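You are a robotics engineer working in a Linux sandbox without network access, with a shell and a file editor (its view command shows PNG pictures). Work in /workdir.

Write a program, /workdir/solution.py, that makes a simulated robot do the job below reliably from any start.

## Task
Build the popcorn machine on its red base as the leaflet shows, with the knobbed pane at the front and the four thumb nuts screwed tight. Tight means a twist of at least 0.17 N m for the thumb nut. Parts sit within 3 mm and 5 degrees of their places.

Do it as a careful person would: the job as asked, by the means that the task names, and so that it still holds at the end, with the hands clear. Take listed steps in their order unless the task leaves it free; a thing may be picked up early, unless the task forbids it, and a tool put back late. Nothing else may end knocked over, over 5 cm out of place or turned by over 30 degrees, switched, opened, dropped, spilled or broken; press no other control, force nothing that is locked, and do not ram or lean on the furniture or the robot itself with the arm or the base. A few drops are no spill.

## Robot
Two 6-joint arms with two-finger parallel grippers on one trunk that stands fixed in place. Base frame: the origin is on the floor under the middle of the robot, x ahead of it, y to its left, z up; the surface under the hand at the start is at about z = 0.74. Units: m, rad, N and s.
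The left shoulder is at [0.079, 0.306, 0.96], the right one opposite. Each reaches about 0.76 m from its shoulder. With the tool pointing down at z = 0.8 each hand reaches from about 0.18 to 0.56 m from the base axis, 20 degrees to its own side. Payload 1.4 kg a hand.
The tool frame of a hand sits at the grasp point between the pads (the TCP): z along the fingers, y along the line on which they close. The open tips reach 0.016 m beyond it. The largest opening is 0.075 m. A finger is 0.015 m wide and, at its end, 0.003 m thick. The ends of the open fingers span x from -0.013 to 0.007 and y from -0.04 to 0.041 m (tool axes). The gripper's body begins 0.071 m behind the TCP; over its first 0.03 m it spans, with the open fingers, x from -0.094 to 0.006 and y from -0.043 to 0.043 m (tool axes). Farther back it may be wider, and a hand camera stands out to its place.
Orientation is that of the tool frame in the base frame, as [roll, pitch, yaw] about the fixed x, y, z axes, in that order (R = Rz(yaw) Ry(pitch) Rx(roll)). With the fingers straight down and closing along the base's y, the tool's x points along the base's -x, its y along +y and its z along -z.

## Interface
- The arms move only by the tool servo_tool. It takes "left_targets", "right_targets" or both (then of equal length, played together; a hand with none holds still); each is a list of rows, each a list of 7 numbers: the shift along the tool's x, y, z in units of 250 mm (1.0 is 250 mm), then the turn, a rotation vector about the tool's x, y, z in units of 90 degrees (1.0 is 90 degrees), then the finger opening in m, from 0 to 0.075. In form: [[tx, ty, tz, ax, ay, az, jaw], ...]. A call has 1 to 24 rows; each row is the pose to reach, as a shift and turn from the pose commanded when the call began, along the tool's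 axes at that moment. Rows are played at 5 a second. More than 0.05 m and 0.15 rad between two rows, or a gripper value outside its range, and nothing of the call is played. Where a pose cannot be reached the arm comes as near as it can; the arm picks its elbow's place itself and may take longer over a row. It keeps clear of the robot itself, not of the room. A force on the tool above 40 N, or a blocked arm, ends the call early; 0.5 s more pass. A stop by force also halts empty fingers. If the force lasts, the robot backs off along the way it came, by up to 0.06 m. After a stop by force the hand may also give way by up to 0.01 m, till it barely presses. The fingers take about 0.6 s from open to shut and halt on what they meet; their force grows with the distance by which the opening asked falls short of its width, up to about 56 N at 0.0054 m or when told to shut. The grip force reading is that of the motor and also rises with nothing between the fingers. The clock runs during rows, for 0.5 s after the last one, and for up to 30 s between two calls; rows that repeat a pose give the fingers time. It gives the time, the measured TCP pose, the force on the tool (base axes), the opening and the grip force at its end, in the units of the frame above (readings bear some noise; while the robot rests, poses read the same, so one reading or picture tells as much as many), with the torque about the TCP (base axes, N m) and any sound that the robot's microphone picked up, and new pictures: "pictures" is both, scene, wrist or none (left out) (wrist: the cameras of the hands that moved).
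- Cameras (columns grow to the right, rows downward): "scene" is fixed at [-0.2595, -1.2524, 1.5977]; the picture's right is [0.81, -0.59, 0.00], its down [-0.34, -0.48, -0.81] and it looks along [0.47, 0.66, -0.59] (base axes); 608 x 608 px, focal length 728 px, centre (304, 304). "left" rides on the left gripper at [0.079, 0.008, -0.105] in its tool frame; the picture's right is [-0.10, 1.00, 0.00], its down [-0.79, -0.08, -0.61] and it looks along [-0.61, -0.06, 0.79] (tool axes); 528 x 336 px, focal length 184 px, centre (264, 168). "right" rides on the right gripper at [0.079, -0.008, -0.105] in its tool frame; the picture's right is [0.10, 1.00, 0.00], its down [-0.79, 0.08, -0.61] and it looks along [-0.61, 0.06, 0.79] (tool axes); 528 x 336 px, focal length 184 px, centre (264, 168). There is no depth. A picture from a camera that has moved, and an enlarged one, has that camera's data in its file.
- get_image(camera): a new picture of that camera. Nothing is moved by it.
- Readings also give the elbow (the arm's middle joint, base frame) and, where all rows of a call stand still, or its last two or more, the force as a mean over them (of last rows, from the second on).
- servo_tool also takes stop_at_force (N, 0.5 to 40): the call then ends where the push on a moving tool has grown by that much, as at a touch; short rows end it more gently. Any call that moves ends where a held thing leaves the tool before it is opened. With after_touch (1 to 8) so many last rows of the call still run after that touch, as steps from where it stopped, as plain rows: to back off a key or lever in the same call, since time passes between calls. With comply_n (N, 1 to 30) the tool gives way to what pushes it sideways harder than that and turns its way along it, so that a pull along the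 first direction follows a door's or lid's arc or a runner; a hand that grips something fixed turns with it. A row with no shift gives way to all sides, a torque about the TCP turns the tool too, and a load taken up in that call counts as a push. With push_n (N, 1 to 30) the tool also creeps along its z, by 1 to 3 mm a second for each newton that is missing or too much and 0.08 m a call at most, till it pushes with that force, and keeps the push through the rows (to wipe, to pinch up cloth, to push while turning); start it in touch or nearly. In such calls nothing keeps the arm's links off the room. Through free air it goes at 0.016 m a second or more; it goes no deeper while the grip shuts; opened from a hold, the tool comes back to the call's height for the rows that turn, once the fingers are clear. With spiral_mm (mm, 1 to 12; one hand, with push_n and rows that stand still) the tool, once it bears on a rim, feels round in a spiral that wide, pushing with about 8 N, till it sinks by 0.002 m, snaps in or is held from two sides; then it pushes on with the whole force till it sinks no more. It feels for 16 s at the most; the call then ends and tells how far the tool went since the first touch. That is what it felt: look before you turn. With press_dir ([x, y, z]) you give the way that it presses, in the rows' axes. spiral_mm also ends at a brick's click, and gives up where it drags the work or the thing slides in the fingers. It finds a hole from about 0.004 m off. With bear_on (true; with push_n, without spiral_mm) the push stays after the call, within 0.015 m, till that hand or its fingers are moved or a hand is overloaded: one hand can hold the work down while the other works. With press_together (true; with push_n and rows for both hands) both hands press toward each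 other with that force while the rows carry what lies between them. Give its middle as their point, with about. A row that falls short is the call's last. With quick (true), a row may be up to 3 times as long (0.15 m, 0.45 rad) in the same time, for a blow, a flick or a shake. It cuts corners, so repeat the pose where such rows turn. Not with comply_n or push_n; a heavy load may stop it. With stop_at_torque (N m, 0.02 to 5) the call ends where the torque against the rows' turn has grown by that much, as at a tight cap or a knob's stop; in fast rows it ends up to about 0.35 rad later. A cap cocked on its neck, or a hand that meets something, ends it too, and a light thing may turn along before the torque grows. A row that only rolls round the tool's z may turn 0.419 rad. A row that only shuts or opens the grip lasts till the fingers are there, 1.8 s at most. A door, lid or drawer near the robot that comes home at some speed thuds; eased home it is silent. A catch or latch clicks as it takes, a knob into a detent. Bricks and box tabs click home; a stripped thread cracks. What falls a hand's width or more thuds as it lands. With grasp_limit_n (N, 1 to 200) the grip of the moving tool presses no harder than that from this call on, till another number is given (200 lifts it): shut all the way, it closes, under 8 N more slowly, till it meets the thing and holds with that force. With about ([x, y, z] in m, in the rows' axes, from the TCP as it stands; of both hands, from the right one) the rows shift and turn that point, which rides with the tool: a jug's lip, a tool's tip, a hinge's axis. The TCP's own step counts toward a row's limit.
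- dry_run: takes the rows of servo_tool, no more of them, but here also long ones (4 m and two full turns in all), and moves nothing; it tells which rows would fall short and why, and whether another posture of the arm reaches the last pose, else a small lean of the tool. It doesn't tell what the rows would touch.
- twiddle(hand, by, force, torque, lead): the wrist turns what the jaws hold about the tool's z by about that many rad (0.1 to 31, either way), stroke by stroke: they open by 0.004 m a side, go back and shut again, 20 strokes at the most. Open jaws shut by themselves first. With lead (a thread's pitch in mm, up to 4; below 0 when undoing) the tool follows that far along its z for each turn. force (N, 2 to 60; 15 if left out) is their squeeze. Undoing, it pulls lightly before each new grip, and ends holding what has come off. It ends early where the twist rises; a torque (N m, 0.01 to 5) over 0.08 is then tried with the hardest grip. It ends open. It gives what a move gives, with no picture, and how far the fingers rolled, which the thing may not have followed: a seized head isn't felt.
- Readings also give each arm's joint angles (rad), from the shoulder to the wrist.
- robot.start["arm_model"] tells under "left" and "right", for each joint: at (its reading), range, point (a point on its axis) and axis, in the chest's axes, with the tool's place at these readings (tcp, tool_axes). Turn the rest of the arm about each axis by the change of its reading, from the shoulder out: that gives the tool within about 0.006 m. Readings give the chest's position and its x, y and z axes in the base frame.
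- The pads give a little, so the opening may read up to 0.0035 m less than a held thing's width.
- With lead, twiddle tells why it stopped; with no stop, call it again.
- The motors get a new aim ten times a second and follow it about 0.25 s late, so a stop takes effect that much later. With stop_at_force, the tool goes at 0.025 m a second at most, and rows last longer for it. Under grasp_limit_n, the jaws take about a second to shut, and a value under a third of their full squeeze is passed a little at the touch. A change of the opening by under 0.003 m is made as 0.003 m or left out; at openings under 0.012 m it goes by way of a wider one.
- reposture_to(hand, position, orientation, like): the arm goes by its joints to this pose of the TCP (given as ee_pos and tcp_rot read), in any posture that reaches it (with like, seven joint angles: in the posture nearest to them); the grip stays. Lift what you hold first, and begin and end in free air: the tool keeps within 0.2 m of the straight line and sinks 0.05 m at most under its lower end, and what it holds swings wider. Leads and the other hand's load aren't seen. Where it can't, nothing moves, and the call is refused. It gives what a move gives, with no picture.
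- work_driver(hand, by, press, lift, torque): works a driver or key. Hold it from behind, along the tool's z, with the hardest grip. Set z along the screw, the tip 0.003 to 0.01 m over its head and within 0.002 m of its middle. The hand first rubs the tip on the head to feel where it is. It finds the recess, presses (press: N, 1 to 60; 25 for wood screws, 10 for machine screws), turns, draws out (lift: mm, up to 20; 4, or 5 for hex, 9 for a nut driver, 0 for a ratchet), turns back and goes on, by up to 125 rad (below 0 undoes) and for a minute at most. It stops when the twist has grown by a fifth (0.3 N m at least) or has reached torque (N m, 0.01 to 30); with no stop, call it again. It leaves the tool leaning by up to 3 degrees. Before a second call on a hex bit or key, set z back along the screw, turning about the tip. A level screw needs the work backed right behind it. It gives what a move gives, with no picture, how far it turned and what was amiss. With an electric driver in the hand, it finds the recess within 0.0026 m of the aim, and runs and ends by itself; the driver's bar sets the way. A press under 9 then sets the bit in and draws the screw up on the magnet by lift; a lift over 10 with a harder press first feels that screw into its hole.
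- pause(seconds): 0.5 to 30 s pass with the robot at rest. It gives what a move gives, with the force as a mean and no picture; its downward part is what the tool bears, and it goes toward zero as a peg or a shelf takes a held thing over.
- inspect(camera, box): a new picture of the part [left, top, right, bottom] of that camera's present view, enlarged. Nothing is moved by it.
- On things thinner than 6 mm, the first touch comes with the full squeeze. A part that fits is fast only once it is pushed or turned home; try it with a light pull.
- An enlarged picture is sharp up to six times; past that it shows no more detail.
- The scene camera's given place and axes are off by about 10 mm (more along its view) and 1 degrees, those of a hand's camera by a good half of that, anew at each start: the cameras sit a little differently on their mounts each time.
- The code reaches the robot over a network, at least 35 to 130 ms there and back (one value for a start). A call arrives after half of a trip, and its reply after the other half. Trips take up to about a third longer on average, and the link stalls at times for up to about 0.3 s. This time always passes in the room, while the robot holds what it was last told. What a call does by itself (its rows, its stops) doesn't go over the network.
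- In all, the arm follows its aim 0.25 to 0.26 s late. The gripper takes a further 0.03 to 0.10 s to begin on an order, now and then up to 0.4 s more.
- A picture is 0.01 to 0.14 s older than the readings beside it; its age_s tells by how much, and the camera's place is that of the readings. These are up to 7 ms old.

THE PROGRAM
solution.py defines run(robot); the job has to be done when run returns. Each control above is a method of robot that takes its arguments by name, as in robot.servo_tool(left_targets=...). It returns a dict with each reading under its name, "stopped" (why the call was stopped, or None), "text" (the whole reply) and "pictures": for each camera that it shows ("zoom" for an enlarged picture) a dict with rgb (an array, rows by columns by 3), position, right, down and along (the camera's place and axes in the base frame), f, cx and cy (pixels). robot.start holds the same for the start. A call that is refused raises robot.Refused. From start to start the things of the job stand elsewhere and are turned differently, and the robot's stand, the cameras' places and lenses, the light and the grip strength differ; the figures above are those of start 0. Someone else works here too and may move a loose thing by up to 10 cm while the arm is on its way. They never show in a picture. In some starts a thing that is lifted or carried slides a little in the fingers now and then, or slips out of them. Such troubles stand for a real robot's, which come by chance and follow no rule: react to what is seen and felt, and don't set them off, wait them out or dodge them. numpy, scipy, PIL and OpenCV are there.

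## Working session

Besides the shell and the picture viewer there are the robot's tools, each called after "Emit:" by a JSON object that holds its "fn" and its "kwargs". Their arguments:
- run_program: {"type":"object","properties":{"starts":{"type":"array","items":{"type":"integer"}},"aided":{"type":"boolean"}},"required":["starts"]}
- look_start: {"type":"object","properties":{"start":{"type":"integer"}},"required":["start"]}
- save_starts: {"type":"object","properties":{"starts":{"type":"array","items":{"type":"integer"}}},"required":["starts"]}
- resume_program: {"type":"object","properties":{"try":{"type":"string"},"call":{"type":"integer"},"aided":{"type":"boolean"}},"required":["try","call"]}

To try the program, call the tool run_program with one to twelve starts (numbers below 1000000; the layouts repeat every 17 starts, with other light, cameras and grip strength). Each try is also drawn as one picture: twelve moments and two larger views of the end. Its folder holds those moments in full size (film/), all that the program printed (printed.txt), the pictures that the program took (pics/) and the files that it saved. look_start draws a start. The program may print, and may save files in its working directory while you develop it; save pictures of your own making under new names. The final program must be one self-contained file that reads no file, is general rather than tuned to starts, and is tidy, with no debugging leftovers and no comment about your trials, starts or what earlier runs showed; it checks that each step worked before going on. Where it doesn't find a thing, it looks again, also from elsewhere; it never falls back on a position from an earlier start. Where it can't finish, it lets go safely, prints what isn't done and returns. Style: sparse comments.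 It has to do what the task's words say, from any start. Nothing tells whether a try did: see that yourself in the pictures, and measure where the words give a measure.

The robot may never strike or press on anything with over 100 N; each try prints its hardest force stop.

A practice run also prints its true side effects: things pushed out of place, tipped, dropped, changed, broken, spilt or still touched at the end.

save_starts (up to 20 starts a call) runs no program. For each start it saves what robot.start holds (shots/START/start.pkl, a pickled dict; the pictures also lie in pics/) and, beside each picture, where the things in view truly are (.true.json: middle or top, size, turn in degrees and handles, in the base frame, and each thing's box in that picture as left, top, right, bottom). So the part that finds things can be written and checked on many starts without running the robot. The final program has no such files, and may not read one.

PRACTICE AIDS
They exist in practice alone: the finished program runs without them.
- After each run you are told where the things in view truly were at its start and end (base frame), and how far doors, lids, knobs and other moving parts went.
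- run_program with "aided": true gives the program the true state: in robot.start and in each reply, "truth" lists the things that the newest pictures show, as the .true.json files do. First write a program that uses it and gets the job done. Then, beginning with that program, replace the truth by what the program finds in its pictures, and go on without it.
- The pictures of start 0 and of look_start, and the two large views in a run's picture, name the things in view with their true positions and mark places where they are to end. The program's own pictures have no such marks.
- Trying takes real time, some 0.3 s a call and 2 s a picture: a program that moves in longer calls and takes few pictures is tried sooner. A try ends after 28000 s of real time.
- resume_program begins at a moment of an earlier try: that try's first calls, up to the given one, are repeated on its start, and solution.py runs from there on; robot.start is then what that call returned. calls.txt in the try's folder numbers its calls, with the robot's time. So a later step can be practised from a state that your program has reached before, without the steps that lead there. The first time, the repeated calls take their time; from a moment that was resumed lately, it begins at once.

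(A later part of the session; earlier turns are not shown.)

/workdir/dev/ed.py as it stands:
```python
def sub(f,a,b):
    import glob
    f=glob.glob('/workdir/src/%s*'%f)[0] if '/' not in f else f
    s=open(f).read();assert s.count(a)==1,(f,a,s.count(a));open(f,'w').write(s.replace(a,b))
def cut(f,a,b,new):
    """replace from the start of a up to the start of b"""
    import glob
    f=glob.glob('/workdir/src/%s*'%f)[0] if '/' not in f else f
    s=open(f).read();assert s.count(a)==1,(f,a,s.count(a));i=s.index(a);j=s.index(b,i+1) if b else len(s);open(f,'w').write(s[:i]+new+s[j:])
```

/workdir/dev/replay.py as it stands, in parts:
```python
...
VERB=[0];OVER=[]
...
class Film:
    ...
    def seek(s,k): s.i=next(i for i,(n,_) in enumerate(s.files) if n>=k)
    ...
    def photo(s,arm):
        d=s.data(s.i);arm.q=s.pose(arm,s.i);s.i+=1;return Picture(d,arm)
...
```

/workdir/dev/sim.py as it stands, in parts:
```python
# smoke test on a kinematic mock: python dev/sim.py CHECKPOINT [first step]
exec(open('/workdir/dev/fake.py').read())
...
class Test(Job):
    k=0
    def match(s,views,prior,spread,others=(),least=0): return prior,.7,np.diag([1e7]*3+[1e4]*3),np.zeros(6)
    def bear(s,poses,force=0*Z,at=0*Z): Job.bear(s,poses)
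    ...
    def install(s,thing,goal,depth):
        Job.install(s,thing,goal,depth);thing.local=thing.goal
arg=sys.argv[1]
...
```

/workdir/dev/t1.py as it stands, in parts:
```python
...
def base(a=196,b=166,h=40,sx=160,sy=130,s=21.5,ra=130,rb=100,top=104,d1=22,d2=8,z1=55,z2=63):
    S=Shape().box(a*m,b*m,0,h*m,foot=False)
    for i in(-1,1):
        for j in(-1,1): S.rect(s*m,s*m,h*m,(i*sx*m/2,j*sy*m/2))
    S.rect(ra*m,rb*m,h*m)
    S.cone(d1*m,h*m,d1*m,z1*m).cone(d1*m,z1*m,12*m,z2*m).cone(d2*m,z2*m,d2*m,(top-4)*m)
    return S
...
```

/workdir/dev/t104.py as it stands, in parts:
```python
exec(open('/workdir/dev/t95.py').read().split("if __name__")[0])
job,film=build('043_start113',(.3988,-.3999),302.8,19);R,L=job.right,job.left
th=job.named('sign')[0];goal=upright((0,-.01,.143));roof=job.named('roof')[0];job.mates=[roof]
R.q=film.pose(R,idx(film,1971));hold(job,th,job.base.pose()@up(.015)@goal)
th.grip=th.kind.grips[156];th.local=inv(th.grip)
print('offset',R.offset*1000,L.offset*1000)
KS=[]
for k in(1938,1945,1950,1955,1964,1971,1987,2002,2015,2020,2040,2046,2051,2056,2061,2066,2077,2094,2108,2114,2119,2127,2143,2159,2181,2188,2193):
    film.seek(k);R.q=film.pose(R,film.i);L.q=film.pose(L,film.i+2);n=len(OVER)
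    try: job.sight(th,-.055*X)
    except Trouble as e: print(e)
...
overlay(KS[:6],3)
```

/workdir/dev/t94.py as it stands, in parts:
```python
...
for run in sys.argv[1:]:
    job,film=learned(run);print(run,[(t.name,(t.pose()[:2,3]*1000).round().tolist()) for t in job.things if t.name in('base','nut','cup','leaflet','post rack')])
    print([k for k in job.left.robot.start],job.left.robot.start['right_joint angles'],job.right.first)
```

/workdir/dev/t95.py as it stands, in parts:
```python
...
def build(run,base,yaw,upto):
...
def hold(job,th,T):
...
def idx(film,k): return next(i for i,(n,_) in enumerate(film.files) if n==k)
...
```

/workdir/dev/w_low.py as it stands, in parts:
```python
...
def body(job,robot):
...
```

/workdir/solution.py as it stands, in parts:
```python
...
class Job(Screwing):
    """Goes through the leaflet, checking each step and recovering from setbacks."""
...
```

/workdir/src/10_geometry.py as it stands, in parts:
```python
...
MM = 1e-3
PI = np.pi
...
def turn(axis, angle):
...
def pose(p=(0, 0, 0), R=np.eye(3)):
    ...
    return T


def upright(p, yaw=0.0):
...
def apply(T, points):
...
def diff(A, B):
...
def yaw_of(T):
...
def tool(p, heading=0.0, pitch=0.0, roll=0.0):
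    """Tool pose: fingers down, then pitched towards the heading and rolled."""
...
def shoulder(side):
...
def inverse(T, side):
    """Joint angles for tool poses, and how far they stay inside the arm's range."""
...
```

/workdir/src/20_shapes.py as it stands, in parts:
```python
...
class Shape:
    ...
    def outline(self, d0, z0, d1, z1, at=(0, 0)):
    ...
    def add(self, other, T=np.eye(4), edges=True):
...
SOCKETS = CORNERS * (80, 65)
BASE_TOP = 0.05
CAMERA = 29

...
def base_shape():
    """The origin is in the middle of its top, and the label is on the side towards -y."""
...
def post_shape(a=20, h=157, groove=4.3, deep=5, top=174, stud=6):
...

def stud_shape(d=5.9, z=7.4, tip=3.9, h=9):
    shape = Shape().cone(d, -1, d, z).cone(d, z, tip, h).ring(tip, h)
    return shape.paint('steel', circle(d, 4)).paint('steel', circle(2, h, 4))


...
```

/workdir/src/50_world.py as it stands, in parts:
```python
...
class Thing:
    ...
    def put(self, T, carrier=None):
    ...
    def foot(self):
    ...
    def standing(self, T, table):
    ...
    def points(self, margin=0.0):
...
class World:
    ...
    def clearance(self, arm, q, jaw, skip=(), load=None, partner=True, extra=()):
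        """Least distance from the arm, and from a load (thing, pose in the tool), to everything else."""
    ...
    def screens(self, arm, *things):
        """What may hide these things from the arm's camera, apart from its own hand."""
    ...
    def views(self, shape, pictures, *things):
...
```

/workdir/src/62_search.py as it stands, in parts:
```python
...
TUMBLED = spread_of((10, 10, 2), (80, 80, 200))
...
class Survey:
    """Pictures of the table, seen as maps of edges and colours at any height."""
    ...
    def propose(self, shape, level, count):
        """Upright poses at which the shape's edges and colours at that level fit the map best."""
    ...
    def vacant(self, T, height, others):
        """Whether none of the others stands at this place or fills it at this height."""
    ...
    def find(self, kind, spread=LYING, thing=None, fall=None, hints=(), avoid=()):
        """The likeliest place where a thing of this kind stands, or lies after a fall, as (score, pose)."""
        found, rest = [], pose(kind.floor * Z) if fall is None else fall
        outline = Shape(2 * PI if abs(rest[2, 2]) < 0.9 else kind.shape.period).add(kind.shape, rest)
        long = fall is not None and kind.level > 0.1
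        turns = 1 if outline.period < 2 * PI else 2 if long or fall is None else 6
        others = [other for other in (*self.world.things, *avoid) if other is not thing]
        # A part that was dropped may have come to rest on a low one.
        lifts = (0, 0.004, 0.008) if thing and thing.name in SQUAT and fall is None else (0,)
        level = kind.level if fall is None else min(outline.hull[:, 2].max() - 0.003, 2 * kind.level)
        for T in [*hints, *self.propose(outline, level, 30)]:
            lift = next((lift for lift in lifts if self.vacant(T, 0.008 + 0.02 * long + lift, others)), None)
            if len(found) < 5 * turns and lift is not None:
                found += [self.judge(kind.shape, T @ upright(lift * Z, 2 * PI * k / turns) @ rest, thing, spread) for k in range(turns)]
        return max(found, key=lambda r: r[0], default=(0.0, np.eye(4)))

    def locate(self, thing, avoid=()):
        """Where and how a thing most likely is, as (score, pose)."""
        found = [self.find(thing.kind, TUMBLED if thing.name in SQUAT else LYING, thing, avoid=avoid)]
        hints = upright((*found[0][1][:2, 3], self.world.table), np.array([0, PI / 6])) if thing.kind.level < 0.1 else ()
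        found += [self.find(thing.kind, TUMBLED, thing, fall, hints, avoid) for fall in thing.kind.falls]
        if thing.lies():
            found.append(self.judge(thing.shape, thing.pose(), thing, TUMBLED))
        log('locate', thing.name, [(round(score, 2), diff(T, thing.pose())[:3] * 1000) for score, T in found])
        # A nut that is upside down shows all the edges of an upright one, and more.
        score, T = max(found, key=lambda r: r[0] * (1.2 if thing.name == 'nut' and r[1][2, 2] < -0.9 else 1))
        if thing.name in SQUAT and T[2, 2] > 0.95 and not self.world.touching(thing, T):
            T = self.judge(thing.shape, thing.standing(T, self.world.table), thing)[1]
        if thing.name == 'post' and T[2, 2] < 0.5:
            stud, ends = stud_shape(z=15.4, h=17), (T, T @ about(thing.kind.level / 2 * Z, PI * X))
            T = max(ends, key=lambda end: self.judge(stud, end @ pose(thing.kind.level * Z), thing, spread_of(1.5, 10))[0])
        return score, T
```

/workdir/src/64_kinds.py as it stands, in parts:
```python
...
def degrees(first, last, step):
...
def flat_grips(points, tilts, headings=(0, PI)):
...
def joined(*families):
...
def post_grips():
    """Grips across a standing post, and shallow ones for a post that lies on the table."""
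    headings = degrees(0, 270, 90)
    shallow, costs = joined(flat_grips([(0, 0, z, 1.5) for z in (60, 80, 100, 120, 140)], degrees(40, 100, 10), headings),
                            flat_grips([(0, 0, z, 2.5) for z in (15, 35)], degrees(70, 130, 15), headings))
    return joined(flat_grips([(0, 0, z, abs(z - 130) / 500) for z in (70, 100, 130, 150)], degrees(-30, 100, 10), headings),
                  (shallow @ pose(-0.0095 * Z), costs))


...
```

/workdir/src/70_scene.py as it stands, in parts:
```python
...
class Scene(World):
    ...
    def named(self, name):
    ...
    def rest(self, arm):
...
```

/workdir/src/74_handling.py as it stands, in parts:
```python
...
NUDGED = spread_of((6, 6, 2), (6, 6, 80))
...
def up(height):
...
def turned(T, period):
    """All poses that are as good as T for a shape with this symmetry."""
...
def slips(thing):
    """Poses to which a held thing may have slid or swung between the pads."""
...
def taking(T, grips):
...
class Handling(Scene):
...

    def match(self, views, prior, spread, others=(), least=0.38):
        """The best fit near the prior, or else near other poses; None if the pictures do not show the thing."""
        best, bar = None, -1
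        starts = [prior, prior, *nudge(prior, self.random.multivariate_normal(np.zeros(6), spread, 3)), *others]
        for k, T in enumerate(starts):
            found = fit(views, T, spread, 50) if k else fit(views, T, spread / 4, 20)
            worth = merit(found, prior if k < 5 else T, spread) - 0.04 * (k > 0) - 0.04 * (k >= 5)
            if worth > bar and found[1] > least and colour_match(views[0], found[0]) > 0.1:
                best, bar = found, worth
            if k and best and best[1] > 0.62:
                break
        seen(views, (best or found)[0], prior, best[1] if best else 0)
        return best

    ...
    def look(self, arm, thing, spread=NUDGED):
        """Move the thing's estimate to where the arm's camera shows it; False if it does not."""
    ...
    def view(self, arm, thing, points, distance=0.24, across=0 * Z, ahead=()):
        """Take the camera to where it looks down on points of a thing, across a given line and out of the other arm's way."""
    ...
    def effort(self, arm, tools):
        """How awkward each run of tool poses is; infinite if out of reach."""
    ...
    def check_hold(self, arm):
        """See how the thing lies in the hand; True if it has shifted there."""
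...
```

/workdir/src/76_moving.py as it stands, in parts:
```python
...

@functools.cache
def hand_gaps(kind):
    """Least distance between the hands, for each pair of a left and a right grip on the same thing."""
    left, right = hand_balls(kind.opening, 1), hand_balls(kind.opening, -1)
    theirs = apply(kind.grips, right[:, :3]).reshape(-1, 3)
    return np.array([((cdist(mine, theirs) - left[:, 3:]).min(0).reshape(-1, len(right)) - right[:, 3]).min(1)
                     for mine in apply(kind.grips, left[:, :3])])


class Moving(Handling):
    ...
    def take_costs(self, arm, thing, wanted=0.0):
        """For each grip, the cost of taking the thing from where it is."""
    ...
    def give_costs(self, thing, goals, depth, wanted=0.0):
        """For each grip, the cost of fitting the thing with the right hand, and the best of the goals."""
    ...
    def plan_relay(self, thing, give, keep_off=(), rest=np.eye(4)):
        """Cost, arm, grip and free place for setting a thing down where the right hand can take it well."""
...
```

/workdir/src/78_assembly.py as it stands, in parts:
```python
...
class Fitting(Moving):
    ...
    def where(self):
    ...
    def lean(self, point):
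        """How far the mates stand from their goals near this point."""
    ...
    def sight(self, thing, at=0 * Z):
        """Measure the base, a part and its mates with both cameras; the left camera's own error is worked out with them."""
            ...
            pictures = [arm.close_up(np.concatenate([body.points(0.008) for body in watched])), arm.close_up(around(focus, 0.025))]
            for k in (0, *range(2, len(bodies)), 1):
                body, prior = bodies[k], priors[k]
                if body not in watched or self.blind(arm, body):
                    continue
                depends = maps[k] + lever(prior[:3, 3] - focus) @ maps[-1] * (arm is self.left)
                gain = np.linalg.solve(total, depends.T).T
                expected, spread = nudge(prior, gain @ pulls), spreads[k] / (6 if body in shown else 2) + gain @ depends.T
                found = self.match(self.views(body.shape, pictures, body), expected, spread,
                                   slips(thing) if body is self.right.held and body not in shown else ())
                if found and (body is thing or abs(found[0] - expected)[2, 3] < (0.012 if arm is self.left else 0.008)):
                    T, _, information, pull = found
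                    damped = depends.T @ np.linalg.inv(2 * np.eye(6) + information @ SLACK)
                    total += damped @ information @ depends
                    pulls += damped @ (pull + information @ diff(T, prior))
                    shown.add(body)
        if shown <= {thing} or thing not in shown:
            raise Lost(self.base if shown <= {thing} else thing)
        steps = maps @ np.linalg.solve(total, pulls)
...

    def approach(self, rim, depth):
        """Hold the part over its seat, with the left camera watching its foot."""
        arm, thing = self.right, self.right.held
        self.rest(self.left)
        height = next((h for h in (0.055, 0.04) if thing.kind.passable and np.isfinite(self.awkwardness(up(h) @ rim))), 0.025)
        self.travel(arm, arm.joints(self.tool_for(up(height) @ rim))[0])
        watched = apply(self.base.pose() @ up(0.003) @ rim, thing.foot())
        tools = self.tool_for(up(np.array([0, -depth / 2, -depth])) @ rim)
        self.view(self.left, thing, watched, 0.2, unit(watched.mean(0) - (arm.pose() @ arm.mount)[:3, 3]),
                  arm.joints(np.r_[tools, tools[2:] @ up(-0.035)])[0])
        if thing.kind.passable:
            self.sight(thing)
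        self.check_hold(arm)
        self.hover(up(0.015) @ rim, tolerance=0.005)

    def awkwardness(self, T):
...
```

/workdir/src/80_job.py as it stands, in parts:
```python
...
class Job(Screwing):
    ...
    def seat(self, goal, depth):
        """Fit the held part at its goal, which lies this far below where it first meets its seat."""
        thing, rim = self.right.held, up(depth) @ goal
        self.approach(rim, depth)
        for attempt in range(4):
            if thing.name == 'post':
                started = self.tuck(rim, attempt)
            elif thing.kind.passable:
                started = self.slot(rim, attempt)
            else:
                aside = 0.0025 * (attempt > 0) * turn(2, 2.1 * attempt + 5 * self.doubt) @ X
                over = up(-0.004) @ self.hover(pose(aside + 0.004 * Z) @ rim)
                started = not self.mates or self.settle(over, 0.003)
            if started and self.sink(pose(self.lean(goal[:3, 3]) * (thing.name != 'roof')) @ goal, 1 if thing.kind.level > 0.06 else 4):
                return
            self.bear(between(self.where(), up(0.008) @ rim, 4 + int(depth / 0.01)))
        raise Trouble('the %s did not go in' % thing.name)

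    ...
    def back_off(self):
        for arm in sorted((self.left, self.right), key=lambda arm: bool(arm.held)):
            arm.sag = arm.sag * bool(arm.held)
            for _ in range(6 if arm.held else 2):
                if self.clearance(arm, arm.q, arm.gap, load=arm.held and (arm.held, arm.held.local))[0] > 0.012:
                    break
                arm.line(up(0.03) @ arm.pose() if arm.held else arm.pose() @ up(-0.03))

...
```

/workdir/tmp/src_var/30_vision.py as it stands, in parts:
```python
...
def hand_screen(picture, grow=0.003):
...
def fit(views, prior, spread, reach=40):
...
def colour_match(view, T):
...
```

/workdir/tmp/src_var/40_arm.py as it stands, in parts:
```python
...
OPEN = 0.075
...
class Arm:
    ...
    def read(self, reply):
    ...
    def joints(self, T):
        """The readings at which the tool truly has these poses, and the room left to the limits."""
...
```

View /workdir/tmp/x.png

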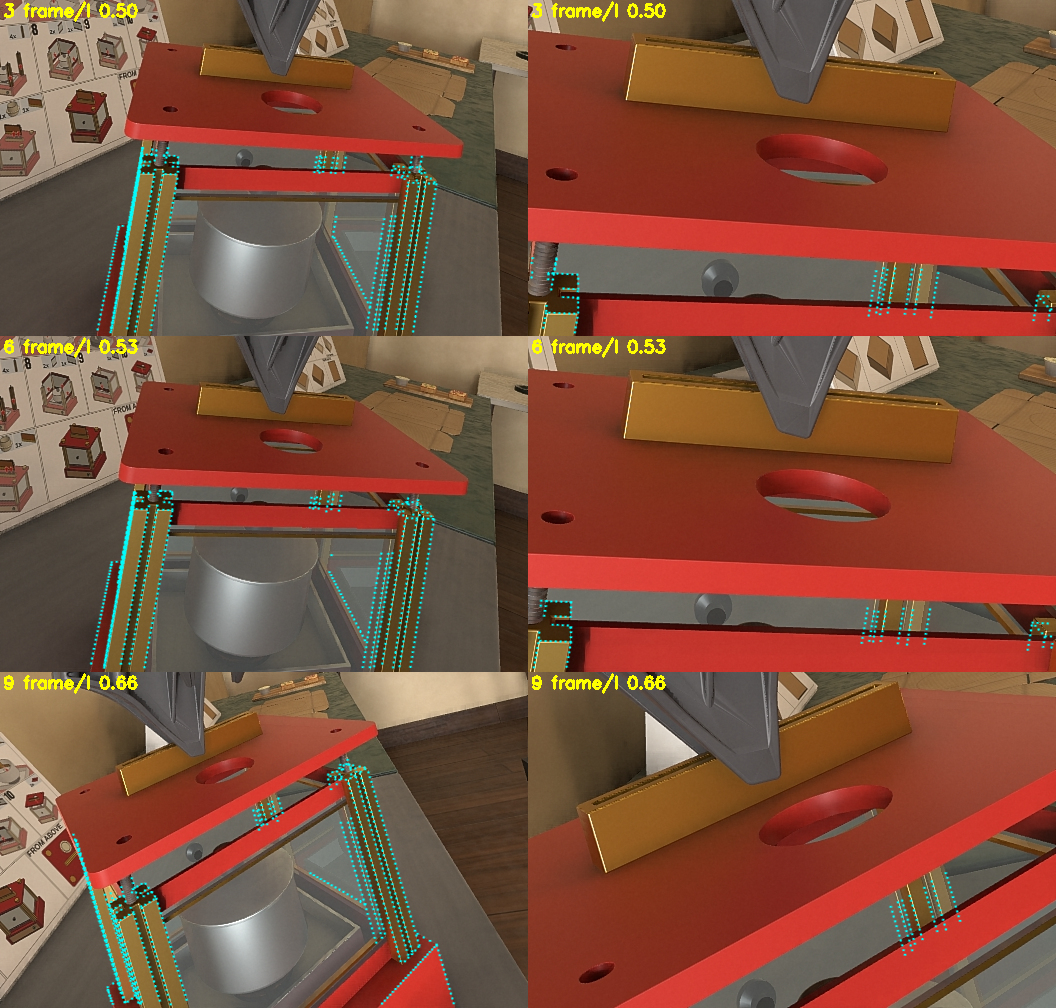

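```bash
cd /workdir; cat src/79_screwing.py; grep -n "def pane_rack" -A8 src/20_shapes.py; grep -n "def base_shape" -A12 src/20_shapes.py; cd dev; python - <<'E'
from ed import *
sub('20','''def stud_shape(''','''@functools.cache
def frame_shape():
    shape = base_shape()
    for at in SOCKETS:
        shape.add(post_shape(), pose(np.r_[at, -27] * MM))
    return shape


def stud_shape(''')
sub('74','''    def match(self, views, prior, spread, others=(), least=0.38):
        """The best fit near the prior, or else near other poses; None if the pictures do not show the thing."""''',
'''    def match(self, views, prior, spread, others=(), least=0.38, plain=1.0):
        """The best fit near the prior, or else near other poses; None if it scores too low, or under plain in the wrong colours."""''')
sub('74','''found[1] > least and colour_match(views[0], found[0]) > 0.1:''','''found[1] > least and (found[1] > plain or colour_match(views[0], found[0]) > 0.1):''')
sub('78','''                found = self.match(self.views(body.shape, pictures, body), expected, spread,
                                   slips(thing) if body is self.right.held and body not in shown else ())
''','''                # The roof hides most of the base, and seen from the side it mirrors the light.
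                framed = body is self.base and thing.name == 'roof'
                found = self.match(self.views(frame_shape() if framed else body.shape, pictures, body, *self.mates * framed), expected, spread,
                                   slips(thing) if body is self.right.held and body not in shown else (),
                                   plain=0.55 if body.name == 'roof' and body.fitted else 1)
''')
sub('78','''    def approach(self, rim, depth):
        """Hold the part over its seat, with the left camera watching its foot."""
        arm, thing = self.right, self.right.held
        self.rest(self.left)
        height = next((h for h in (0.055, 0.04) if thing.kind.passable and np.isfinite(self.awkwardness(up(h) @ rim))), 0.025)
''','''    def review(self):
        """Forget what failed attempts have made of the machine's pose, and look at the whole base again."""
        self.base.put(self.base.standing(self.base.pose(), self.table))
        for mate in self.mates:
            mate.local = mate.goal
        self.view(self.left, self.base, self.base.points()[::6], 0.26)
        self.look(self.left, self.base, NUDGED)

    def approach(self, rim, depth):
        """Hold the part over its seat, with the left camera watching its foot."""
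        arm, thing = self.right, self.right.held
        wary = thing.kind.passable or self.doubt > 0.3
        if self.doubt > 0.3:
            self.review()
        self.rest(self.left)
        height = next((h for h in (0.055, 0.04) if wary and np.isfinite(self.awkwardness(up(h) @ rim))), 0.025)
''')
sub('78','''        if thing.kind.passable:
            self.sight(thing)
        self.check_hold(arm)''','''        if wary:
            self.sight(thing)
        self.check_hold(arm)''')
sub('80','''            arm.sag = arm.sag * bool(arm.held)
''','''            arm.sag = 0 * arm.sag
''')
sub('80','''(arm.held, arm.held.local))[0] > 0.012:''','''(arm.held, arm.held.local))[0] > (0.018 if arm.held else 0.012):''')
E
cd ..; cat > dev/t107.py <<'E'
exec(open('/workdir/dev/t95.py').read().split("if __name__")[0])
job,film=build('043_start115',(.413,-.330),40,13);th=job.named('roof')[0];goal=up(.13);R,L=job.right,job.left
job.mates=job.named('post')
R.q=film.pose(R,idx(film,1306));hold(job,th,job.base.pose()@up(.032)@goal)
for k in(1302,1306,1311,1316,1330,1346,1350,1357,1362,1376,1382,1387,1400,1405):
    film.seek(k);R.q=film.pose(R,film.i)
    if k in(1302,1346) or k>1450: job.look(R,th);continue
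    L.q=film.pose(L,film.i+2);n=len(OVER);job.sight(th)
    print(k,'at',diff(job.where(),goal)*1000,'base',job.base.pose()[:3,3]*1000,'%.1f'%np.degrees(yaw_of(job.base.pose())),' '.join('%s %.2f'%(o[0][:4]+o[0][-1],o[4]) for o in OVER[n+5:]),'leans',[(job.lean(apply(m.goal,.174*Z))[:2]*1000).round(1).tolist() for m in job.mates])
E
sed -i 's/,2002,2015,2020,2040.*):/,2002,2015,2020):/; /^overlay/d' dev/t104.py; python dev/t104.py > tmp/t104.txt & python dev/t107.py; wait; cat tmp/t104.txt
```

```text
# ---------------------------------------------------------------- the thumb nuts

TIGHT = 0.32
WRIST_FRICTION = 0.11
NUT_OPENING = 0.037
RUN_DOWN = 4.5


class Screwing(Fitting):
    """Starts the thumb nuts on their studs and tightens them."""

    def stroke(self, goal, tilt):
        """The longest run of tool poses, at this tilt, that turns a nut at this goal clockwise."""
        place, arm = (self.base.pose() @ goal)[:3, 3], self.right
        tools = astride(place + 0.0205 * Z, bearing(arm, place) - degrees(-150, 150, 7.5), np.full(41, tilt))
        free = self.effort(arm, up(np.array([0, 0.03]))[None] @ tools[:, None]) < 1.0
        free[free] = np.isfinite(self.crowding(arm, up(0.002) @ tools[free][:, None], NUT_OPENING, self.named('nut')))
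        return max((tools[i:j] for i, j in np.flatnonzero(np.diff(np.r_[0, free, 0])).reshape(-1, 2)), key=len, default=tools[:0])[:24]

    def stroke_costs(self, goal):
        """For each grip on a nut, how short a stroke it allows."""
        lengths = np.array([len(self.stroke(goal, tilt)) for tilt in TILTS])
        log('strokes', lengths)
        costs = np.where(lengths > 6, 1.2 * (1 - lengths / max(lengths.max(), 1)) + 0.5 * (TILTS > 0.65), np.inf)
        return np.resize(costs, len(KINDS['nut'].grips))

    def on_stud(self, height):
        self.sight(self.right.held)
        offset = diff(self.where(), self.mates[-1].local)
        log('  PROBE', offset[:3] * 1000)
        return norm(offset[:2]) < 0.003 and offset[2] < height

    def start_nut(self, goal, depth):
        """Set the held nut on its stud and give it a first turn."""
        arm, nut, stud = self.right, self.right.held, self.mates[-1]
        tools = self.stroke(goal, np.arccos(-nut.grip[2, 2]) * -np.sign(nut.grip[2, 0]))
        if len(tools) < 5:
            raise Trouble('there is no room to turn the nut')
        poses = goal @ spun(yaw_of(inv(self.base.pose() @ goal) @ tools @ inv(nut.grip)))
        self.approach(up(depth) @ poses[0], depth)
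        for _ in range(5):
            over = self.hover(up(depth + 0.003) @ poses[0], tolerance=0.0015)
            self.settle(up(stud.local[2, 3] + depth - over[2, 3]) @ over, 0.0015)
            if self.on_stud(depth - 0.001):
                break
            self.bear(between(self.where(), up(0.002) @ over, 4))
            if self.on_stud(depth + 0.0005):
                break
        else:
            raise Trouble('the nut missed its stud')
        poses = up(-0.001) @ pose(self.where()[:3, 3] - goal[:3, 3]) @ poses
        self.rest(self.left)
        arm.grip(0, 2, grasp_limit_n=15)
        self.bear(poses, -2.5 * Z)
        log('  nut turned', diff(self.where(), goal)[:3] * 1000, arm.torque)
        self.let_go(arm, self.base)
        nut.turns = len(poses) / 48

    def pinch(self, nut, squeeze):
        self.right.grip(0, 2, grasp_limit_n=squeeze)
        if not nut.kind.least < self.right.gap < nut.kind.width + 0.004:
            self.right.grip(NUT_OPENING)
            raise Lost(nut)

    def twist(self, T, place):
        """The torque that resists the right hand, at T, about the upright through a place."""
        return self.right.torque[2] + np.cross(T[:3, 3] - place, self.right.load)[2] - WRIST_FRICTION

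    def wring(self, tools, place):
        """Turn on in small steps, feeling the twist; True once it is enough."""
        arm, angle, twists = self.right, 0.0, [0, 0]
        while angle < 0.13 * (len(tools) - 1) and arm.gap > KINDS['nut'].least:
            T = about(place, -angle * Z) @ tools[0]
            arm.steer([T] * 2, -0.7 * Z)
            twists.append(self.twist(T, place))
            twist = np.mean(twists[-3:])
            log('   wring', round(angle * 1000), round(-diff(arm.pose(), tools[0])[5] * 1000), round(arm.torque[2], 2), round(twists[-1], 2), diff(arm.pose(), T)[:3] * 1000, round(arm.gap * 1000, 1))
            if twist > TIGHT or (angle > 0.4 and twist < 0.05):
                return twist > TIGHT
            angle += min((TIGHT - twist) / 7 + 0.01, 0.035)
        return False

    def tighten(self, nut, goal):
        """Run the nut down with a light grip till it binds, then wring it with a hard one."""
        arm, lengths = self.right, [len(self.stroke(goal, tilt)) - 8 * abs(tilt) for tilt in TILTS[:-1]]
        seat = pose(self.lean(goal[:3, 3])) @ goal
        tools, place = self.stroke(seat, TILTS[np.argmax(lengths)]), (self.base.pose() @ seat)[:3, 3]
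        self.rest(self.left)
        arm.jaw = NUT_OPENING
        self.travel(arm, arm.joints(up(0.03) @ tools[0])[0])
        binds = bound = tight = False
        for _ in range(int(12 * 48 / len(tools))):
            if norm(diff(arm.pose(), tools[0])[:3]) > 0.002:
                arm.reach(tools[0], 0.002, 0.006)
            self.pinch(nut, 200 if binds else 14)
            if binds:
                tight, bound, binds = self.wring(tools, place), True, False
            else:
                binds = not arm.steer(tools[1:], -0.7 * Z, stop_at_torque=0.1) or self.twist(tools[-1], place) > 0.1
                log('  stroke', _, len(tools), round(arm.torque[2], 2), round(arm.gap * 1000, 1), diff(arm.pose(), tools[-1]) * 1000)
            done = norm(diff(tools, arm.pose())[:, 3:], axis=1).argmin()
            nut.turns += done / 48
            arm.grip(NUT_OPENING, 3)
            if tight:
                break
            arm.steer(tools[done::-1])
        arm.line(up(0.03) @ arm.pose())
        nut.local = up(0.003 * (not bound)) @ seat
        log('turns', nut.turns, tight)
        if not tight:
            nut.turns *= bound
            raise Trouble('the nut did not come tight')
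216:def pane_rack():
217-    return Shape(2 * PI).box(165, 232, 0, 27, (0, 97))
218-
219-
220-def post_rack():
221-    return Shape(PI).box(44, 230, 0, 26)
222-
223-
224-def finger_edges(jaw):
112:def base_shape():
113-    """The origin is in the middle of its top, and the label is on the side towards -y."""
114-    shape = Shape(PI).block(196, 166, -50, -4).rect(196, 166, 0).rect(130.3, 100.3, 0)
115-    for (i, j), at in zip(CORNERS, SOCKETS):
116-        shape.rect(20.4, 20.4, 0, at).path([(i * 98, j * 83, 0), (i * 98, j * 83, -44)])
117-        if i == j:
118-            shape.block(196, 33, -4, 0, (0, j * 66.5)).block(33, 166, -4, 0, (i * 81.5, 0))
119-    shape.cone(21.7, -2, 21.7, 12.3).cone(21.7, 12.3, 12, 19.5).cone(7.8, 19.5, 7.8, 50.5).cone(7.8, 51.5, 4, 54.5)
120-    shape.path([(-85.45, -83.3, -40), (-85.45, -83.3, -5.1), (85.45, -83.3, -5.1), (85.45, -83.3, -40)])
121-    return shape.paint('red', grid((-50, -17, 17, 50), (-66, 66), [0]).T).paint('red', grid((-82, 82), (-30, 0, 30), [0]).T)
122-
123-
124-def pan_shape(a=128, b=98, h=20, wall=3, hole=25, floor=2.5):
grip [  0. -10.  27.] 10.000000000000012 [-0.6 -0.4  2.2  0.9 23.7 23. ]
1306 at [-1.3  1.8 31.7 -3.4 -1.7 13.1] base [ 414.4 -331.4  787.3] 40.1 roofr 0.75 framl 0.55 postl 0.69 postl 0.66 postl 0.53 postl 0.55 roofl 0.53 leans [[-0.1, 0.2], [-0.6, -1.0], [0.5, -0.3], [-0.1, 0.2]]
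1311 at [ 1.2  0.4 16.9 -9.  -6.5  9.5] base [ 414.3 -334.2  787.2] 40.3 roofr 0.73 framl 0.58 postl 0.68 postl 0.63 postl 0.00 postl 0.00 roofl 0.65 leans [[-0.0, 0.0], [-0.2, -0.4], [-0.0, -0.0], [0.0, -0.0]]
1316 at [ -1.1  -2.8  19.7   3.5 -15.    3.4] base [ 414.4 -334.3  787.4] 40.4 roofr 0.76 framl 0.61 postl 0.70 postl 0.67 postl 0.00 postl 0.92 roofl 0.67 leans [[-0.1, 0.1], [-0.2, -0.4], [-0.0, -0.0], [0.4, -0.0]]
1330 at [-2.6  2.1 19.3  6.5  9.2 -2. ] base [ 415.1 -333.6  787.2] 40.5 roofr 0.71 framl 0.59 postl 0.68 postl 0.64 postl 0.00 postl 0.91 roofl 0.67 leans [[0.0, -0.0], [-0.3, -0.4], [-0.0, -0.0], [0.7, -0.0]]
1350 at [-6.  -5.4 19.6  2.4 -0.3 -2.7] base [ 414.6 -334.4  787.8] 40.6 roofr 0.75 framl 0.61 postl 0.71 postl 0.59 postl 0.00 postl 0.71 roofl 0.67 leans [[0.0, 0.2], [-0.4, 0.2], [-0.0, -0.0], [0.6, -0.1]]
1357 at [-6.7 -9.  17.2 -3.4 -1.6 -8. ] base [ 415.2 -333.3  787. ] 40.6 roofr 0.75 framl 0.60 postl 0.71 postl 0.61 postl 0.00 postl 0.78 roofl 0.66 leans [[0.0, 0.2], [-0.4, 0.1], [-0.0, -0.0], [0.9, -0.1]]
1362 at [ -7.   -8.8  17.   -3.3  -0.  -14.7] base [ 414.7 -333.2  787. ] 40.7 roofr 0.74 framl 0.60 postl 0.64 postl 0.61 postl 0.00 postl 0.69 roofl 0.67 leans [[0.1, 0.3], [-0.3, 0.1], [-0.0, -0.0], [0.4, -0.0]]
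1376 at [ -5.  -11.   16.3  -1.9   1.4 -12.4] base [ 412.9 -332.9  787.5] 40.7 roofr 0.75 framl 0.47 postl 0.66 postl 0.55 postl 0.00 postl 0.63 roofl 0.71 leans [[-0.0, -0.2], [-0.5, 0.4], [-0.0, -0.0], [1.9, -0.1]]
1382 at [ -7.8 -12.3  16.3  -1.2   3.2 -20.6] base [ 412.8 -332.9  787.3] 40.6 roofr 0.74 framl 0.50 postl 0.70 postl 0.52 postl 0.00 postl 0.68 roofl 0.71 leans [[0.1, -0.1], [-0.3, 0.2], [-0.0, -0.0], [0.4, -0.0]]
1387 at [ -9.4 -11.7  15.5   0.3   4.6 -22.9] base [ 411.6 -331.3  788.4] 40.5 roofr 0.74 framl 0.47 postl 0.73 postl 0.52 postl 0.00 postl 0.67 roofl 0.70 leans [[0.1, -0.1], [-0.8, 0.5], [-0.0, -0.0], [0.1, -0.0]]
1400 at [ -8.3  -9.   16.3  -4.6  -0.2 -30.2] base [ 414.5 -332.6  787. ] 40.7 roofr 0.73 framl 0.61 postl 0.70 postl 0.59 postl 0.00 postl 0.69 roofl 0.68 leans [[0.0, 0.2], [-0.2, 0.1], [-0.0, -0.0], [0.2, -0.0]]
1405 at [ -7.8  -8.4  16.8   3.1  -2.2 -32.3] base [ 415.1 -331.9  786.7] 40.8 roofr 0.72 framl 0.65 postl 0.72 postl 0.59 postl 0.00 postl 0.62 roofl 0.62 leans [[-0.0, 0.1], [-0.3, 0.3], [-0.0, -0.0], [0.6, -0.0]]
grip [-45.   0.  48.] 75.00000000000001 [ -0.6  -4.2   3.6  12.9 -72.2 -25.7]
offset [ -7.1  -1.8 -10.   84.2 -16.1  -1.1] [  6.   -2.6  -3.9  18.7   7.8 -33.5]
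1938 near [-1.9  4.5 66.9] far [-2.   6.8 66. ] hand [-3.   0.6  3.  -2.8  0.2  2. ] base [ 396.  -405.7  791.1] -57.2 roof [ 0.5 -0.9  0.  -0.8 -0.9 -1.6] roofr 0.69 roofl 0.71 signl 0.72
1945 near [ 3.3 -0.9 27.8] far [ 3.3 -0.3 28.2] hand [-2.8  0.4 -0.2 -6.6  1.4  1.1] base [ 397.9 -408.1  790. ] -57.2 roof [ 1.  -0.8  0.1 -1.  -1.9 -3.1] roofr 0.61 roofl 0.77 signl 0.73
1950 near [ 6.8 -2.7 18.5] far [ 6.1 -3.1 31.4] hand [-2.6  0.7 -1.4 -7.2 -3.   3.8] base [ 398.1 -407.4  790.5] -57.2 roof [ 1.  -0.7  0.1 -0.5 -2.  -0.4] roofr 0.77 roofl 0.68 signl 0.72
1955 near [ 4.  -2.3 17.9] far [ 3.3 -2.2 30.4] hand [-2.5  0.8 -1.8 -7.5 -3.1  4.1] base [ 398.8 -407.2  791. ] -57.2 roof [ 1.  -0.6  0.2  0.5 -2.3 -0.1] roofr 0.74 roofl 0.73 signl 0.73
1964 near [-3.7  4.4 14.5] far [-4.1  2.  23.2] hand [-2.8  0.5 -2.1 -4.2 -2.5  1.9] base [ 397.9 -409.   789.2] -57.2 roof [ 1.2 -0.9  0.2  0.4 -1.4  0.9] roofr 0.77 roofl 0.74 signl 0.72
1971 near [-4.1  3.2 14.5] far [-4.4 -0.3 22.3] hand [-2.7  0.5 -2.2 -4.4 -2.4  1.3] base [ 397.9 -409.1  788.8] -57.2 roof [ 1.2 -0.9  0.2  0.4 -0.5  1.5] roofr 0.82 roofl 0.72 signl 0.72
1987 near [ 0.9  4.1 16.4] far [ 0.4  4.4 27.2] hand [-2.4  0.6 -2.4 -5.4 -6.1  3. ] base [ 398.9 -408.   790.5] -57.2 roof [ 1.1 -0.7  0.2  1.  -1.1  1.6] roofr 0.70 roofl 0.66 signl 0.72
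2002 near [ 1.6  1.  22.4] far [ 0.8  0.3 35.6] hand [-2.6  0.8 -1.3 -6.2 -2.2  4.1] base [ 398.2 -407.5  790.7] -57.2 roof [ 1.  -0.7  0.3  1.4 -1.5  1.4] roofr 0.78 roofl 0.74 signl 0.75
2015 near [ 0.   2.7 18.3] far [-0.6  2.4 30.1] hand [-2.6  0.6 -1.9 -5.3 -2.5  4. ] base [ 398.1 -407.3  790. ] -57.2 roof [ 0.9 -0.7  0.3  1.1 -1.7  2.9] roofr 0.74 roofl 0.68 signl 0.72
2020 near [ 0.5  4.7 18.9] far [-0.2  3.6 31.1] hand [-2.6  0.6 -1.9 -5.2 -4.1  4.4] base [ 398.6 -407.3  790.4] -57.2 roof [ 1.  -0.7  0.3  1.4 -1.8  3.2] roofr 0.77 roofl 0.71 signl 0.69
```

```bash
cd /workdir/dev; python - <<'E'
from ed import *
sub('62','''        for T in [*hints, *self.propose(outline, level, 30)]:
            lift = next((lift for lift in lifts if self.vacant(T, 0.008 + 0.02 * long + lift, others)), None)
            if len(found) < 5 * turns and lift is not None:
''','''        low = outline.hull[:, 2].min()
        for T in [*hints, *self.propose(outline, level, 30)]:
            lift = next((lift for lift in lifts if self.vacant(T, low + 0.008 + 0.02 * long + lift, others)), None)
            if len(found) < 5 * turns and lift is not None and (low < 0.01 or not self.vacant(T, low - 0.01, others)):
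''')
sub('62','''        found += [self.find(thing.kind, TUMBLED, thing, fall, hints, avoid) for fall in thing.kind.falls]
''','''        falls = thing.kind.falls + [pose(RACK_TOP * Z) @ fall for fall in thing.kind.falls if thing.name == 'post']
        found += [self.find(thing.kind, TUMBLED, thing, fall, hints, avoid) for fall in falls]
''')
sub('20','''BASE_TOP = 0.05
''','''BASE_TOP, RACK_TOP = 0.05, 0.026
''')
E
cd ..; cat > dev/t108.py <<'E'
exec(open('/workdir/dev/t95.py').read().split("if __name__")[0])
import sys
job,film=build('043_start112',(.40,-.33),140,8);R,L=job.right,job.left
posts=job.named('post');th=max((t for t in posts),key=lambda t:(not t.fitted));print([ (t.fitted,t.pose()[:3,3]*1000) for t in posts])
far=max(job.named('post rack')[0].pose()@pose((0,y,.006)) for y in(.09,)) if 0 else None
VERB[0]=1
def pic(k,arm):
    film.seek(k);arm.gap=arm.jaw=OPEN;return film.photo(arm)
rest={a:inverse(tool(shoulder(a.side) + (0.12, 0.2 * a.side, 0.1), 1.03 * a.side, 0.5), a.side)[0] for a in(L,R)}
ps=[pic(751,L),pic(758,R)]
L.q,R.q=rest[L],rest[R]
t0=time.time();s,T=Survey(job,ps).locate(th);print('near',s,T[:3,3]*1000,T[:3,2],time.time()-t0)
ps+=[pic(k,L) for k in(780,781,784,785,788,789,793,794)]+[pic(k,R) for k in(799,800,803,804,807,808,811,812,815,816,819,820)]
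L.q,R.q=rest[L],rest[R]
t0=time.time();s,T=Survey(job,ps).locate(th);print('sweep',s,T[:3,3]*1000,T[:3,2],apply(T,.0785*Z)*1000,time.time()-t0)
th.put(T);job.doubt=.4
print([job.take_costs(a,th).min() for a in(L,R)])
goal=upright(np.r_[SOCKETS[3],-27]*MM);give=job.give_costs(th,turned(goal,PI/2),.027)[0]
p=job.plan_relay(th,give);print(p and p[0])
if not p:
    k=th.kind;p=job.plan_relay(th,np.where((k.costs > 1) & (k.grips[:, 2, 2] < -0.45), 0, np.inf), rest=k.falls[0]);print(p and p[0])
E
python dev/t108.py
```

```text
[(True, array([ 296.9, -328.4,  761.6])), (True, array([ 419.5, -431.2,  761.6])), (True, array([ 503.1, -331.6,  761.6])), (False, array([390.7, 259. , 744.1]))]
locate post [(np.float64(0.02), array([87.5, 57. , -5.9])), (np.float64(0.32), array([ 203. , -432.9,    4.8])), (np.float64(0.59), array([36.5, -2.5, 30.2]))]
near 0.5862702951215414 [584.1 251.9 768.9] [-1.  0.  0.] 4.663424253463745
locate post [(np.float64(0.24), array([ 143.8, -626.6,   -5.4])), (np.float64(0.17), array([ -31.1, -865.2,    4.3])), (np.float64(0.57), array([36.5, -2.5, 30.2]))]
sweep 0.5691346998858295 [584.1 251.9 768.9] [-1.  0.  0.] [505.6 254.2 771.6] 7.838484764099121
[np.float64(inf), np.float64(inf)]
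None
None
```

```bash
cd /workdir; cat > dev/t109.py <<'E'
exec(open('/workdir/dev/t95.py').read().split("if __name__")[0])
job,film=build('043_start112',(.40,-.33),140,8);R,L=job.right,job.left
th=job.named('post')[3];VERB[0]=1
def pic(k,arm):
    film.seek(k);arm.gap=arm.jaw=OPEN;return film.photo(arm)
rest={a:inverse(tool(shoulder(a.side) + (0.12, 0.2 * a.side, 0.1), 1.03 * a.side, 0.5), a.side)[0] for a in(L,R)}
ps=[pic(751,L),pic(758,R),pic(780,L),pic(781,L),pic(784,L),pic(785,L)]
L.q,R.q=rest[L],rest[R]
print(job.table,job.named('post rack')[0].pose()[:3,3]*1000)
T0=upright((.584,.252,job.table),-PI/2)@pose((0,0,.036),turn(0,PI/2))
T0=T0 if T0[0,2]<0 else upright((.584,.252,job.table),PI/2)@pose((0,0,.036),turn(0,PI/2))
for p in ps:
    f=fit([(th.shape,p,hand_screen(p)+job.screens(p.arm,th))],T0,TUMBLED,12);print(p.arm.name,'%.2f'%f[1],diff(f[0],T0)*1000)
for dz in (0,-.003,-.006):
  th.put(up(dz)@T0);K=th.kind;job.doubt=.4
  for a in (L,R):
    runs=taking(th.pose(),K.grips);e=job.effort(a,runs);u=np.isfinite(e)
    c=job.clearance(a,a.joints(runs[u,:3])[0].reshape(-1,6),K.opening,partner=False).reshape(-1,3).min(1) if u.any() else np.zeros(0)
    print(dz,a.name,u.sum(),np.sort(c)[::-1][:8]*1000,job.take_costs(a,th).min())
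th.put(T0)
goal=upright(np.r_[SOCKETS[3],-27]*MM);give=job.give_costs(th,turned(goal,PI/2),.027)[0]
p=job.plan_relay(th,give);print(p and p[0])
if not p:
    k=th.kind;p=job.plan_relay(th,np.where((k.costs > 1) & (k.grips[:, 2, 2] < -0.45), 0, np.inf), rest=k.falls[0]);print(p and p[0])
E
python dev/t109.py
```

```text
0.7385959002118111 [480.7 257.5 737.9]
left 0.83 [ -2.9   2.3  -0.5 -23.  -21.5  -3.7]
right 0.55 [  1.4   4.4   0.3  11.2 -16.9 -26.8]
left 0.69 [ -2.2   0.1  -0.1   2.  -28.2  -7.7]
left 0.65 [ -2.9   0.6   0.   27.7 -20.   -6.8]
left 0.69 [-3.1  2.9 -0.   9.5 -5.4 -8.8]
left 0.61 [ -3.4   2.2  -0.2 -15.5  -2.  -12.9]
0 left 5 [-13.3 -13.3 -13.3 -37.1 -38.5] inf
0 right 85 [-50.5 -50.5 -50.5 -50.5 -50.5 -50.5 -50.5 -50.5] inf
-0.003 left 5 [-16.3 -16.3 -16.3 -38.5 -40.1] inf
-0.003 right 84 [-53.5 -53.5 -53.5 -53.5 -53.5 -53.5 -53.5 -53.5] inf
-0.006 left 5 [-19.3 -19.3 -19.3 -38.5 -43.1] inf
-0.006 right 84 [-56.5 -56.5 -56.5 -56.5 -56.5 -56.5 -56.5 -56.5] inf
None
None
```

```bash
cd /workdir/dev; python - <<'E'
from ed import *
sub('64','''    """Grips across a standing post, and shallow ones for a post that lies on the table."""
    headings = degrees(0, 270, 90)
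    shallow, costs = joined(flat_grips([(0, 0, z, 1.5) for z in (60, 80, 100, 120, 140)], degrees(40, 100, 10), headings),
                            flat_grips([(0, 0, z, 2.5) for z in (15, 35)], degrees(70, 130, 15), headings))
''','''    """Grips across a standing post, and shallow ones, either way round, for a post that lies on the table."""
    headings = degrees(0, 270, 90)
    across, dear = flat_grips([(0, 0, z, 2.5) for z in range(40, 150, 15)], degrees(70, 130, 15), headings)
    shallow, costs = joined(flat_grips([(0, 0, z, 1.5) for z in (60, 80, 100, 120, 140)], degrees(40, 100, 10), headings),
                            flat_grips([(0, 0, z, 2.5) for z in (15, 35)], degrees(70, 130, 15), headings),
                            (across @ upright((0, 0, 0), PI), dear))
''')
E
cd ..; python - <<'E'
s=open('/workdir/dev/t109.py').read()
a=s.index('for p in ps:');b=s.index('for dz in')
s=s[:a]+s[b:]
s=s.replace('(0,-.003,-.006)','(0,-.004)')
s+='''
if p:
    th.put(p[3]);print('then',[job.take_costs(a,th).min() for a in(L,R)]);q=job.plan_relay(th,give);print(q and q[0])
print('yaws on the table')
for at in((.40,.40),(.62,.33),(.33,-.08),(.55,-.10)):
  out=[]
  for yaw in range(0,360,45):
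    th.put(upright((*at,job.table),np.radians(yaw))@th.kind.falls[0]);c=[job.take_costs(a,th) for a in(L,R)]
    out.append('%d:%.1f/%.1f'%(yaw,min(x[:404].min() for x in c),min(x.min() for x in c)))
  print(at,out)
'''
open('/workdir/dev/t109.py','w').write(s)
E
python dev/t109.py
```

```text
0.7385959002118111 [480.7 257.5 737.9]
0 left 24 [3.7 3.6 3.6 3.6 3.5 3.5 3.1 3. ] 3.3267953665432666
0 right 94 [-50.5 -50.5 -50.5 -50.5 -50.5 -50.5 -50.5 -50.5] inf
-0.004 left 24 [-0.3 -0.4 -0.4 -0.4 -0.5 -0.5 -0.9 -1. ] inf
-0.004 right 92 [-54.5 -54.5 -54.5 -54.5 -54.5 -54.5 -54.5 -54.5] inf
relay post left 4.6 [386.9 -41.5 738.6] [  0.    8.9 148.2] [-0.  -0.9 -0.3]
4.595432711766183
then [np.float64(0.4248532735074766), np.float64(0.42158703529932245)]
relay post left 1.24 [388.3 -73.2 738.6] [  0.   0. 130.] [-0.5  0.  -0.9]
1.238545612698017
yaws on the table
(0.4, 0.4) ['0:2.7/2.7', '45:2.4/2.4', '90:2.4/2.4', '135:2.4/2.4', '180:2.5/2.5', '225:2.6/2.6', '270:inf/3.4', '315:inf/3.4']
(0.62, 0.33) ['0:inf/inf', '45:3.9/3.9', '90:3.6/3.6', '135:inf/inf', '180:inf/inf', '225:inf/3.6', '270:inf/3.5', '315:inf/3.9']
(0.33, -0.08) ['0:2.4/2.4', '45:2.5/2.5', '90:2.4/2.4', '135:2.4/2.4', '180:2.4/2.4', '225:2.5/2.5', '270:3.3/3.3', '315:2.5/2.5']
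(0.55, -0.1) ['0:2.7/2.7', '45:3.0/3.0', '90:2.8/2.8', '135:3.0/3.0', '180:3.1/3.1', '225:2.8/2.8', '270:inf/3.5', '315:inf/3.4']
```

```bash
cd /workdir; python - <<'E'
s=open('dev/sim.py').read()
if 'DOUBT' not in s:
    s=s.replace("        Job.install(s,thing,goal,depth);","        s.doubt=max(s.doubt,float(os.environ.get('DOUBT',0)));Job.install(s,thing,goal,depth);")
    s=s.replace("others=(),least=0):","others=(),least=0,plain=1):")
    open('dev/sim.py','w').write(s)
E
(DOUBT=0.4 timeout 560 python dev/sim.py 041_start212/cp_learn.pkl 0 > tmp/sim_a.txt 2>&1 &) ; (timeout 560 python dev/sim.py 7 > tmp/sim_b.txt 2>&1 &) ; cp solution.py tmp/keep_solution.py; printf 'def run(robot):\n    print(robot.start["time"])\n' > solution.py
```

```text
(no output)
```

Emit:
{"fn": "resume_program", "kwargs": {"try": "043_start112", "call": 1}}

```text
start 112: the program ran to its end; ended at 1 s after 0 calls; force stops 0; side effects: none; picture: runs/045_start112/film.png
truly, at the start (base frame, m): popcorn machine base middle [0.474, -0.117, 0.792], turned -91.0 degrees; steel pan middle [0.339, -0.581, 0.75], turned -117.0 degrees; heater ring middle [0.296, -0.354, 0.751], turned 156.0 degrees; popping pot middle [0.575, -0.336, 0.764], turned -34.0 degrees; brass stirrer middle [0.653, -0.116, 0.757], turned 52.0 degrees; popping pot lid middle [0.441, -0.345, 0.755], turned -83.0 degrees; corner post middle [0.39, 0.255, 0.833], turned -90.0 degrees; corner post middle [0.45, 0.255, 0.833], turned -90.0 degrees; corner post middle [0.51, 0.255, 0.833], turned -90.0 degrees; corner post middle [0.57, 0.255, 0.833], turned -90.0 degrees; wide pane middle [0.58, 0.1, 0.809], turned -90.0 degrees; narrow pane middle [0.53, 0.1, 0.809], turned -90.0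 degrees; narrow pane middle [0.48, 0.1, 0.809], turned -90.0 degrees; serving pane middle [0.424, 0.1, 0.809], turned -90.0 degrees; machine roof middle [0.577, -0.572, 0.754], turned 104.0 degrees; popcorn sign middle [0.38, 0.1, 0.784], turned -90.0 degrees
truly, at the end (base frame, m): popcorn machine base middle [0.474, -0.117, 0.792], turned -91.0 degrees; steel pan middle [0.339, -0.581, 0.75], turned -117.0 degrees; heater ring middle [0.296, -0.354, 0.751], turned 156.0 degrees; popping pot middle [0.575, -0.336, 0.764], turned -34.0 degrees; brass stirrer middle [0.653, -0.116, 0.757], turned 52.0 degrees; popping pot lid middle [0.441, -0.345, 0.755], turned -83.0 degrees; corner post middle [0.39, 0.255, 0.833], turned -90.0 degrees; corner post middle [0.45, 0.255, 0.833], turned -90.0 degrees; corner post middle [0.51, 0.255, 0.833], turned -90.0 degrees; corner post middle [0.57, 0.255, 0.833], turned -90.0 degrees; wide pane middle [0.58, 0.1, 0.809], turned -90.0 degrees; narrow pane middle [0.53, 0.1, 0.809], turned -90.0 degrees; narrow pane middle [0.48, 0.1, 0.809], turned -90.0 degrees; serving pane middle [0.424, 0.1, 0.809], turned -90.0 degrees; machine roof middle [0.577, -0.572, 0.754], turned 104.0 degrees; popcorn sign middle [0.38, 0.1, 0.784], turned -90.0 degrees
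0.8
```

```bash
cd /workdir; cp tmp/keep_solution.py solution.py; cmp solution.py tmp/final_043.py && echo restored
```

```text
restored
```

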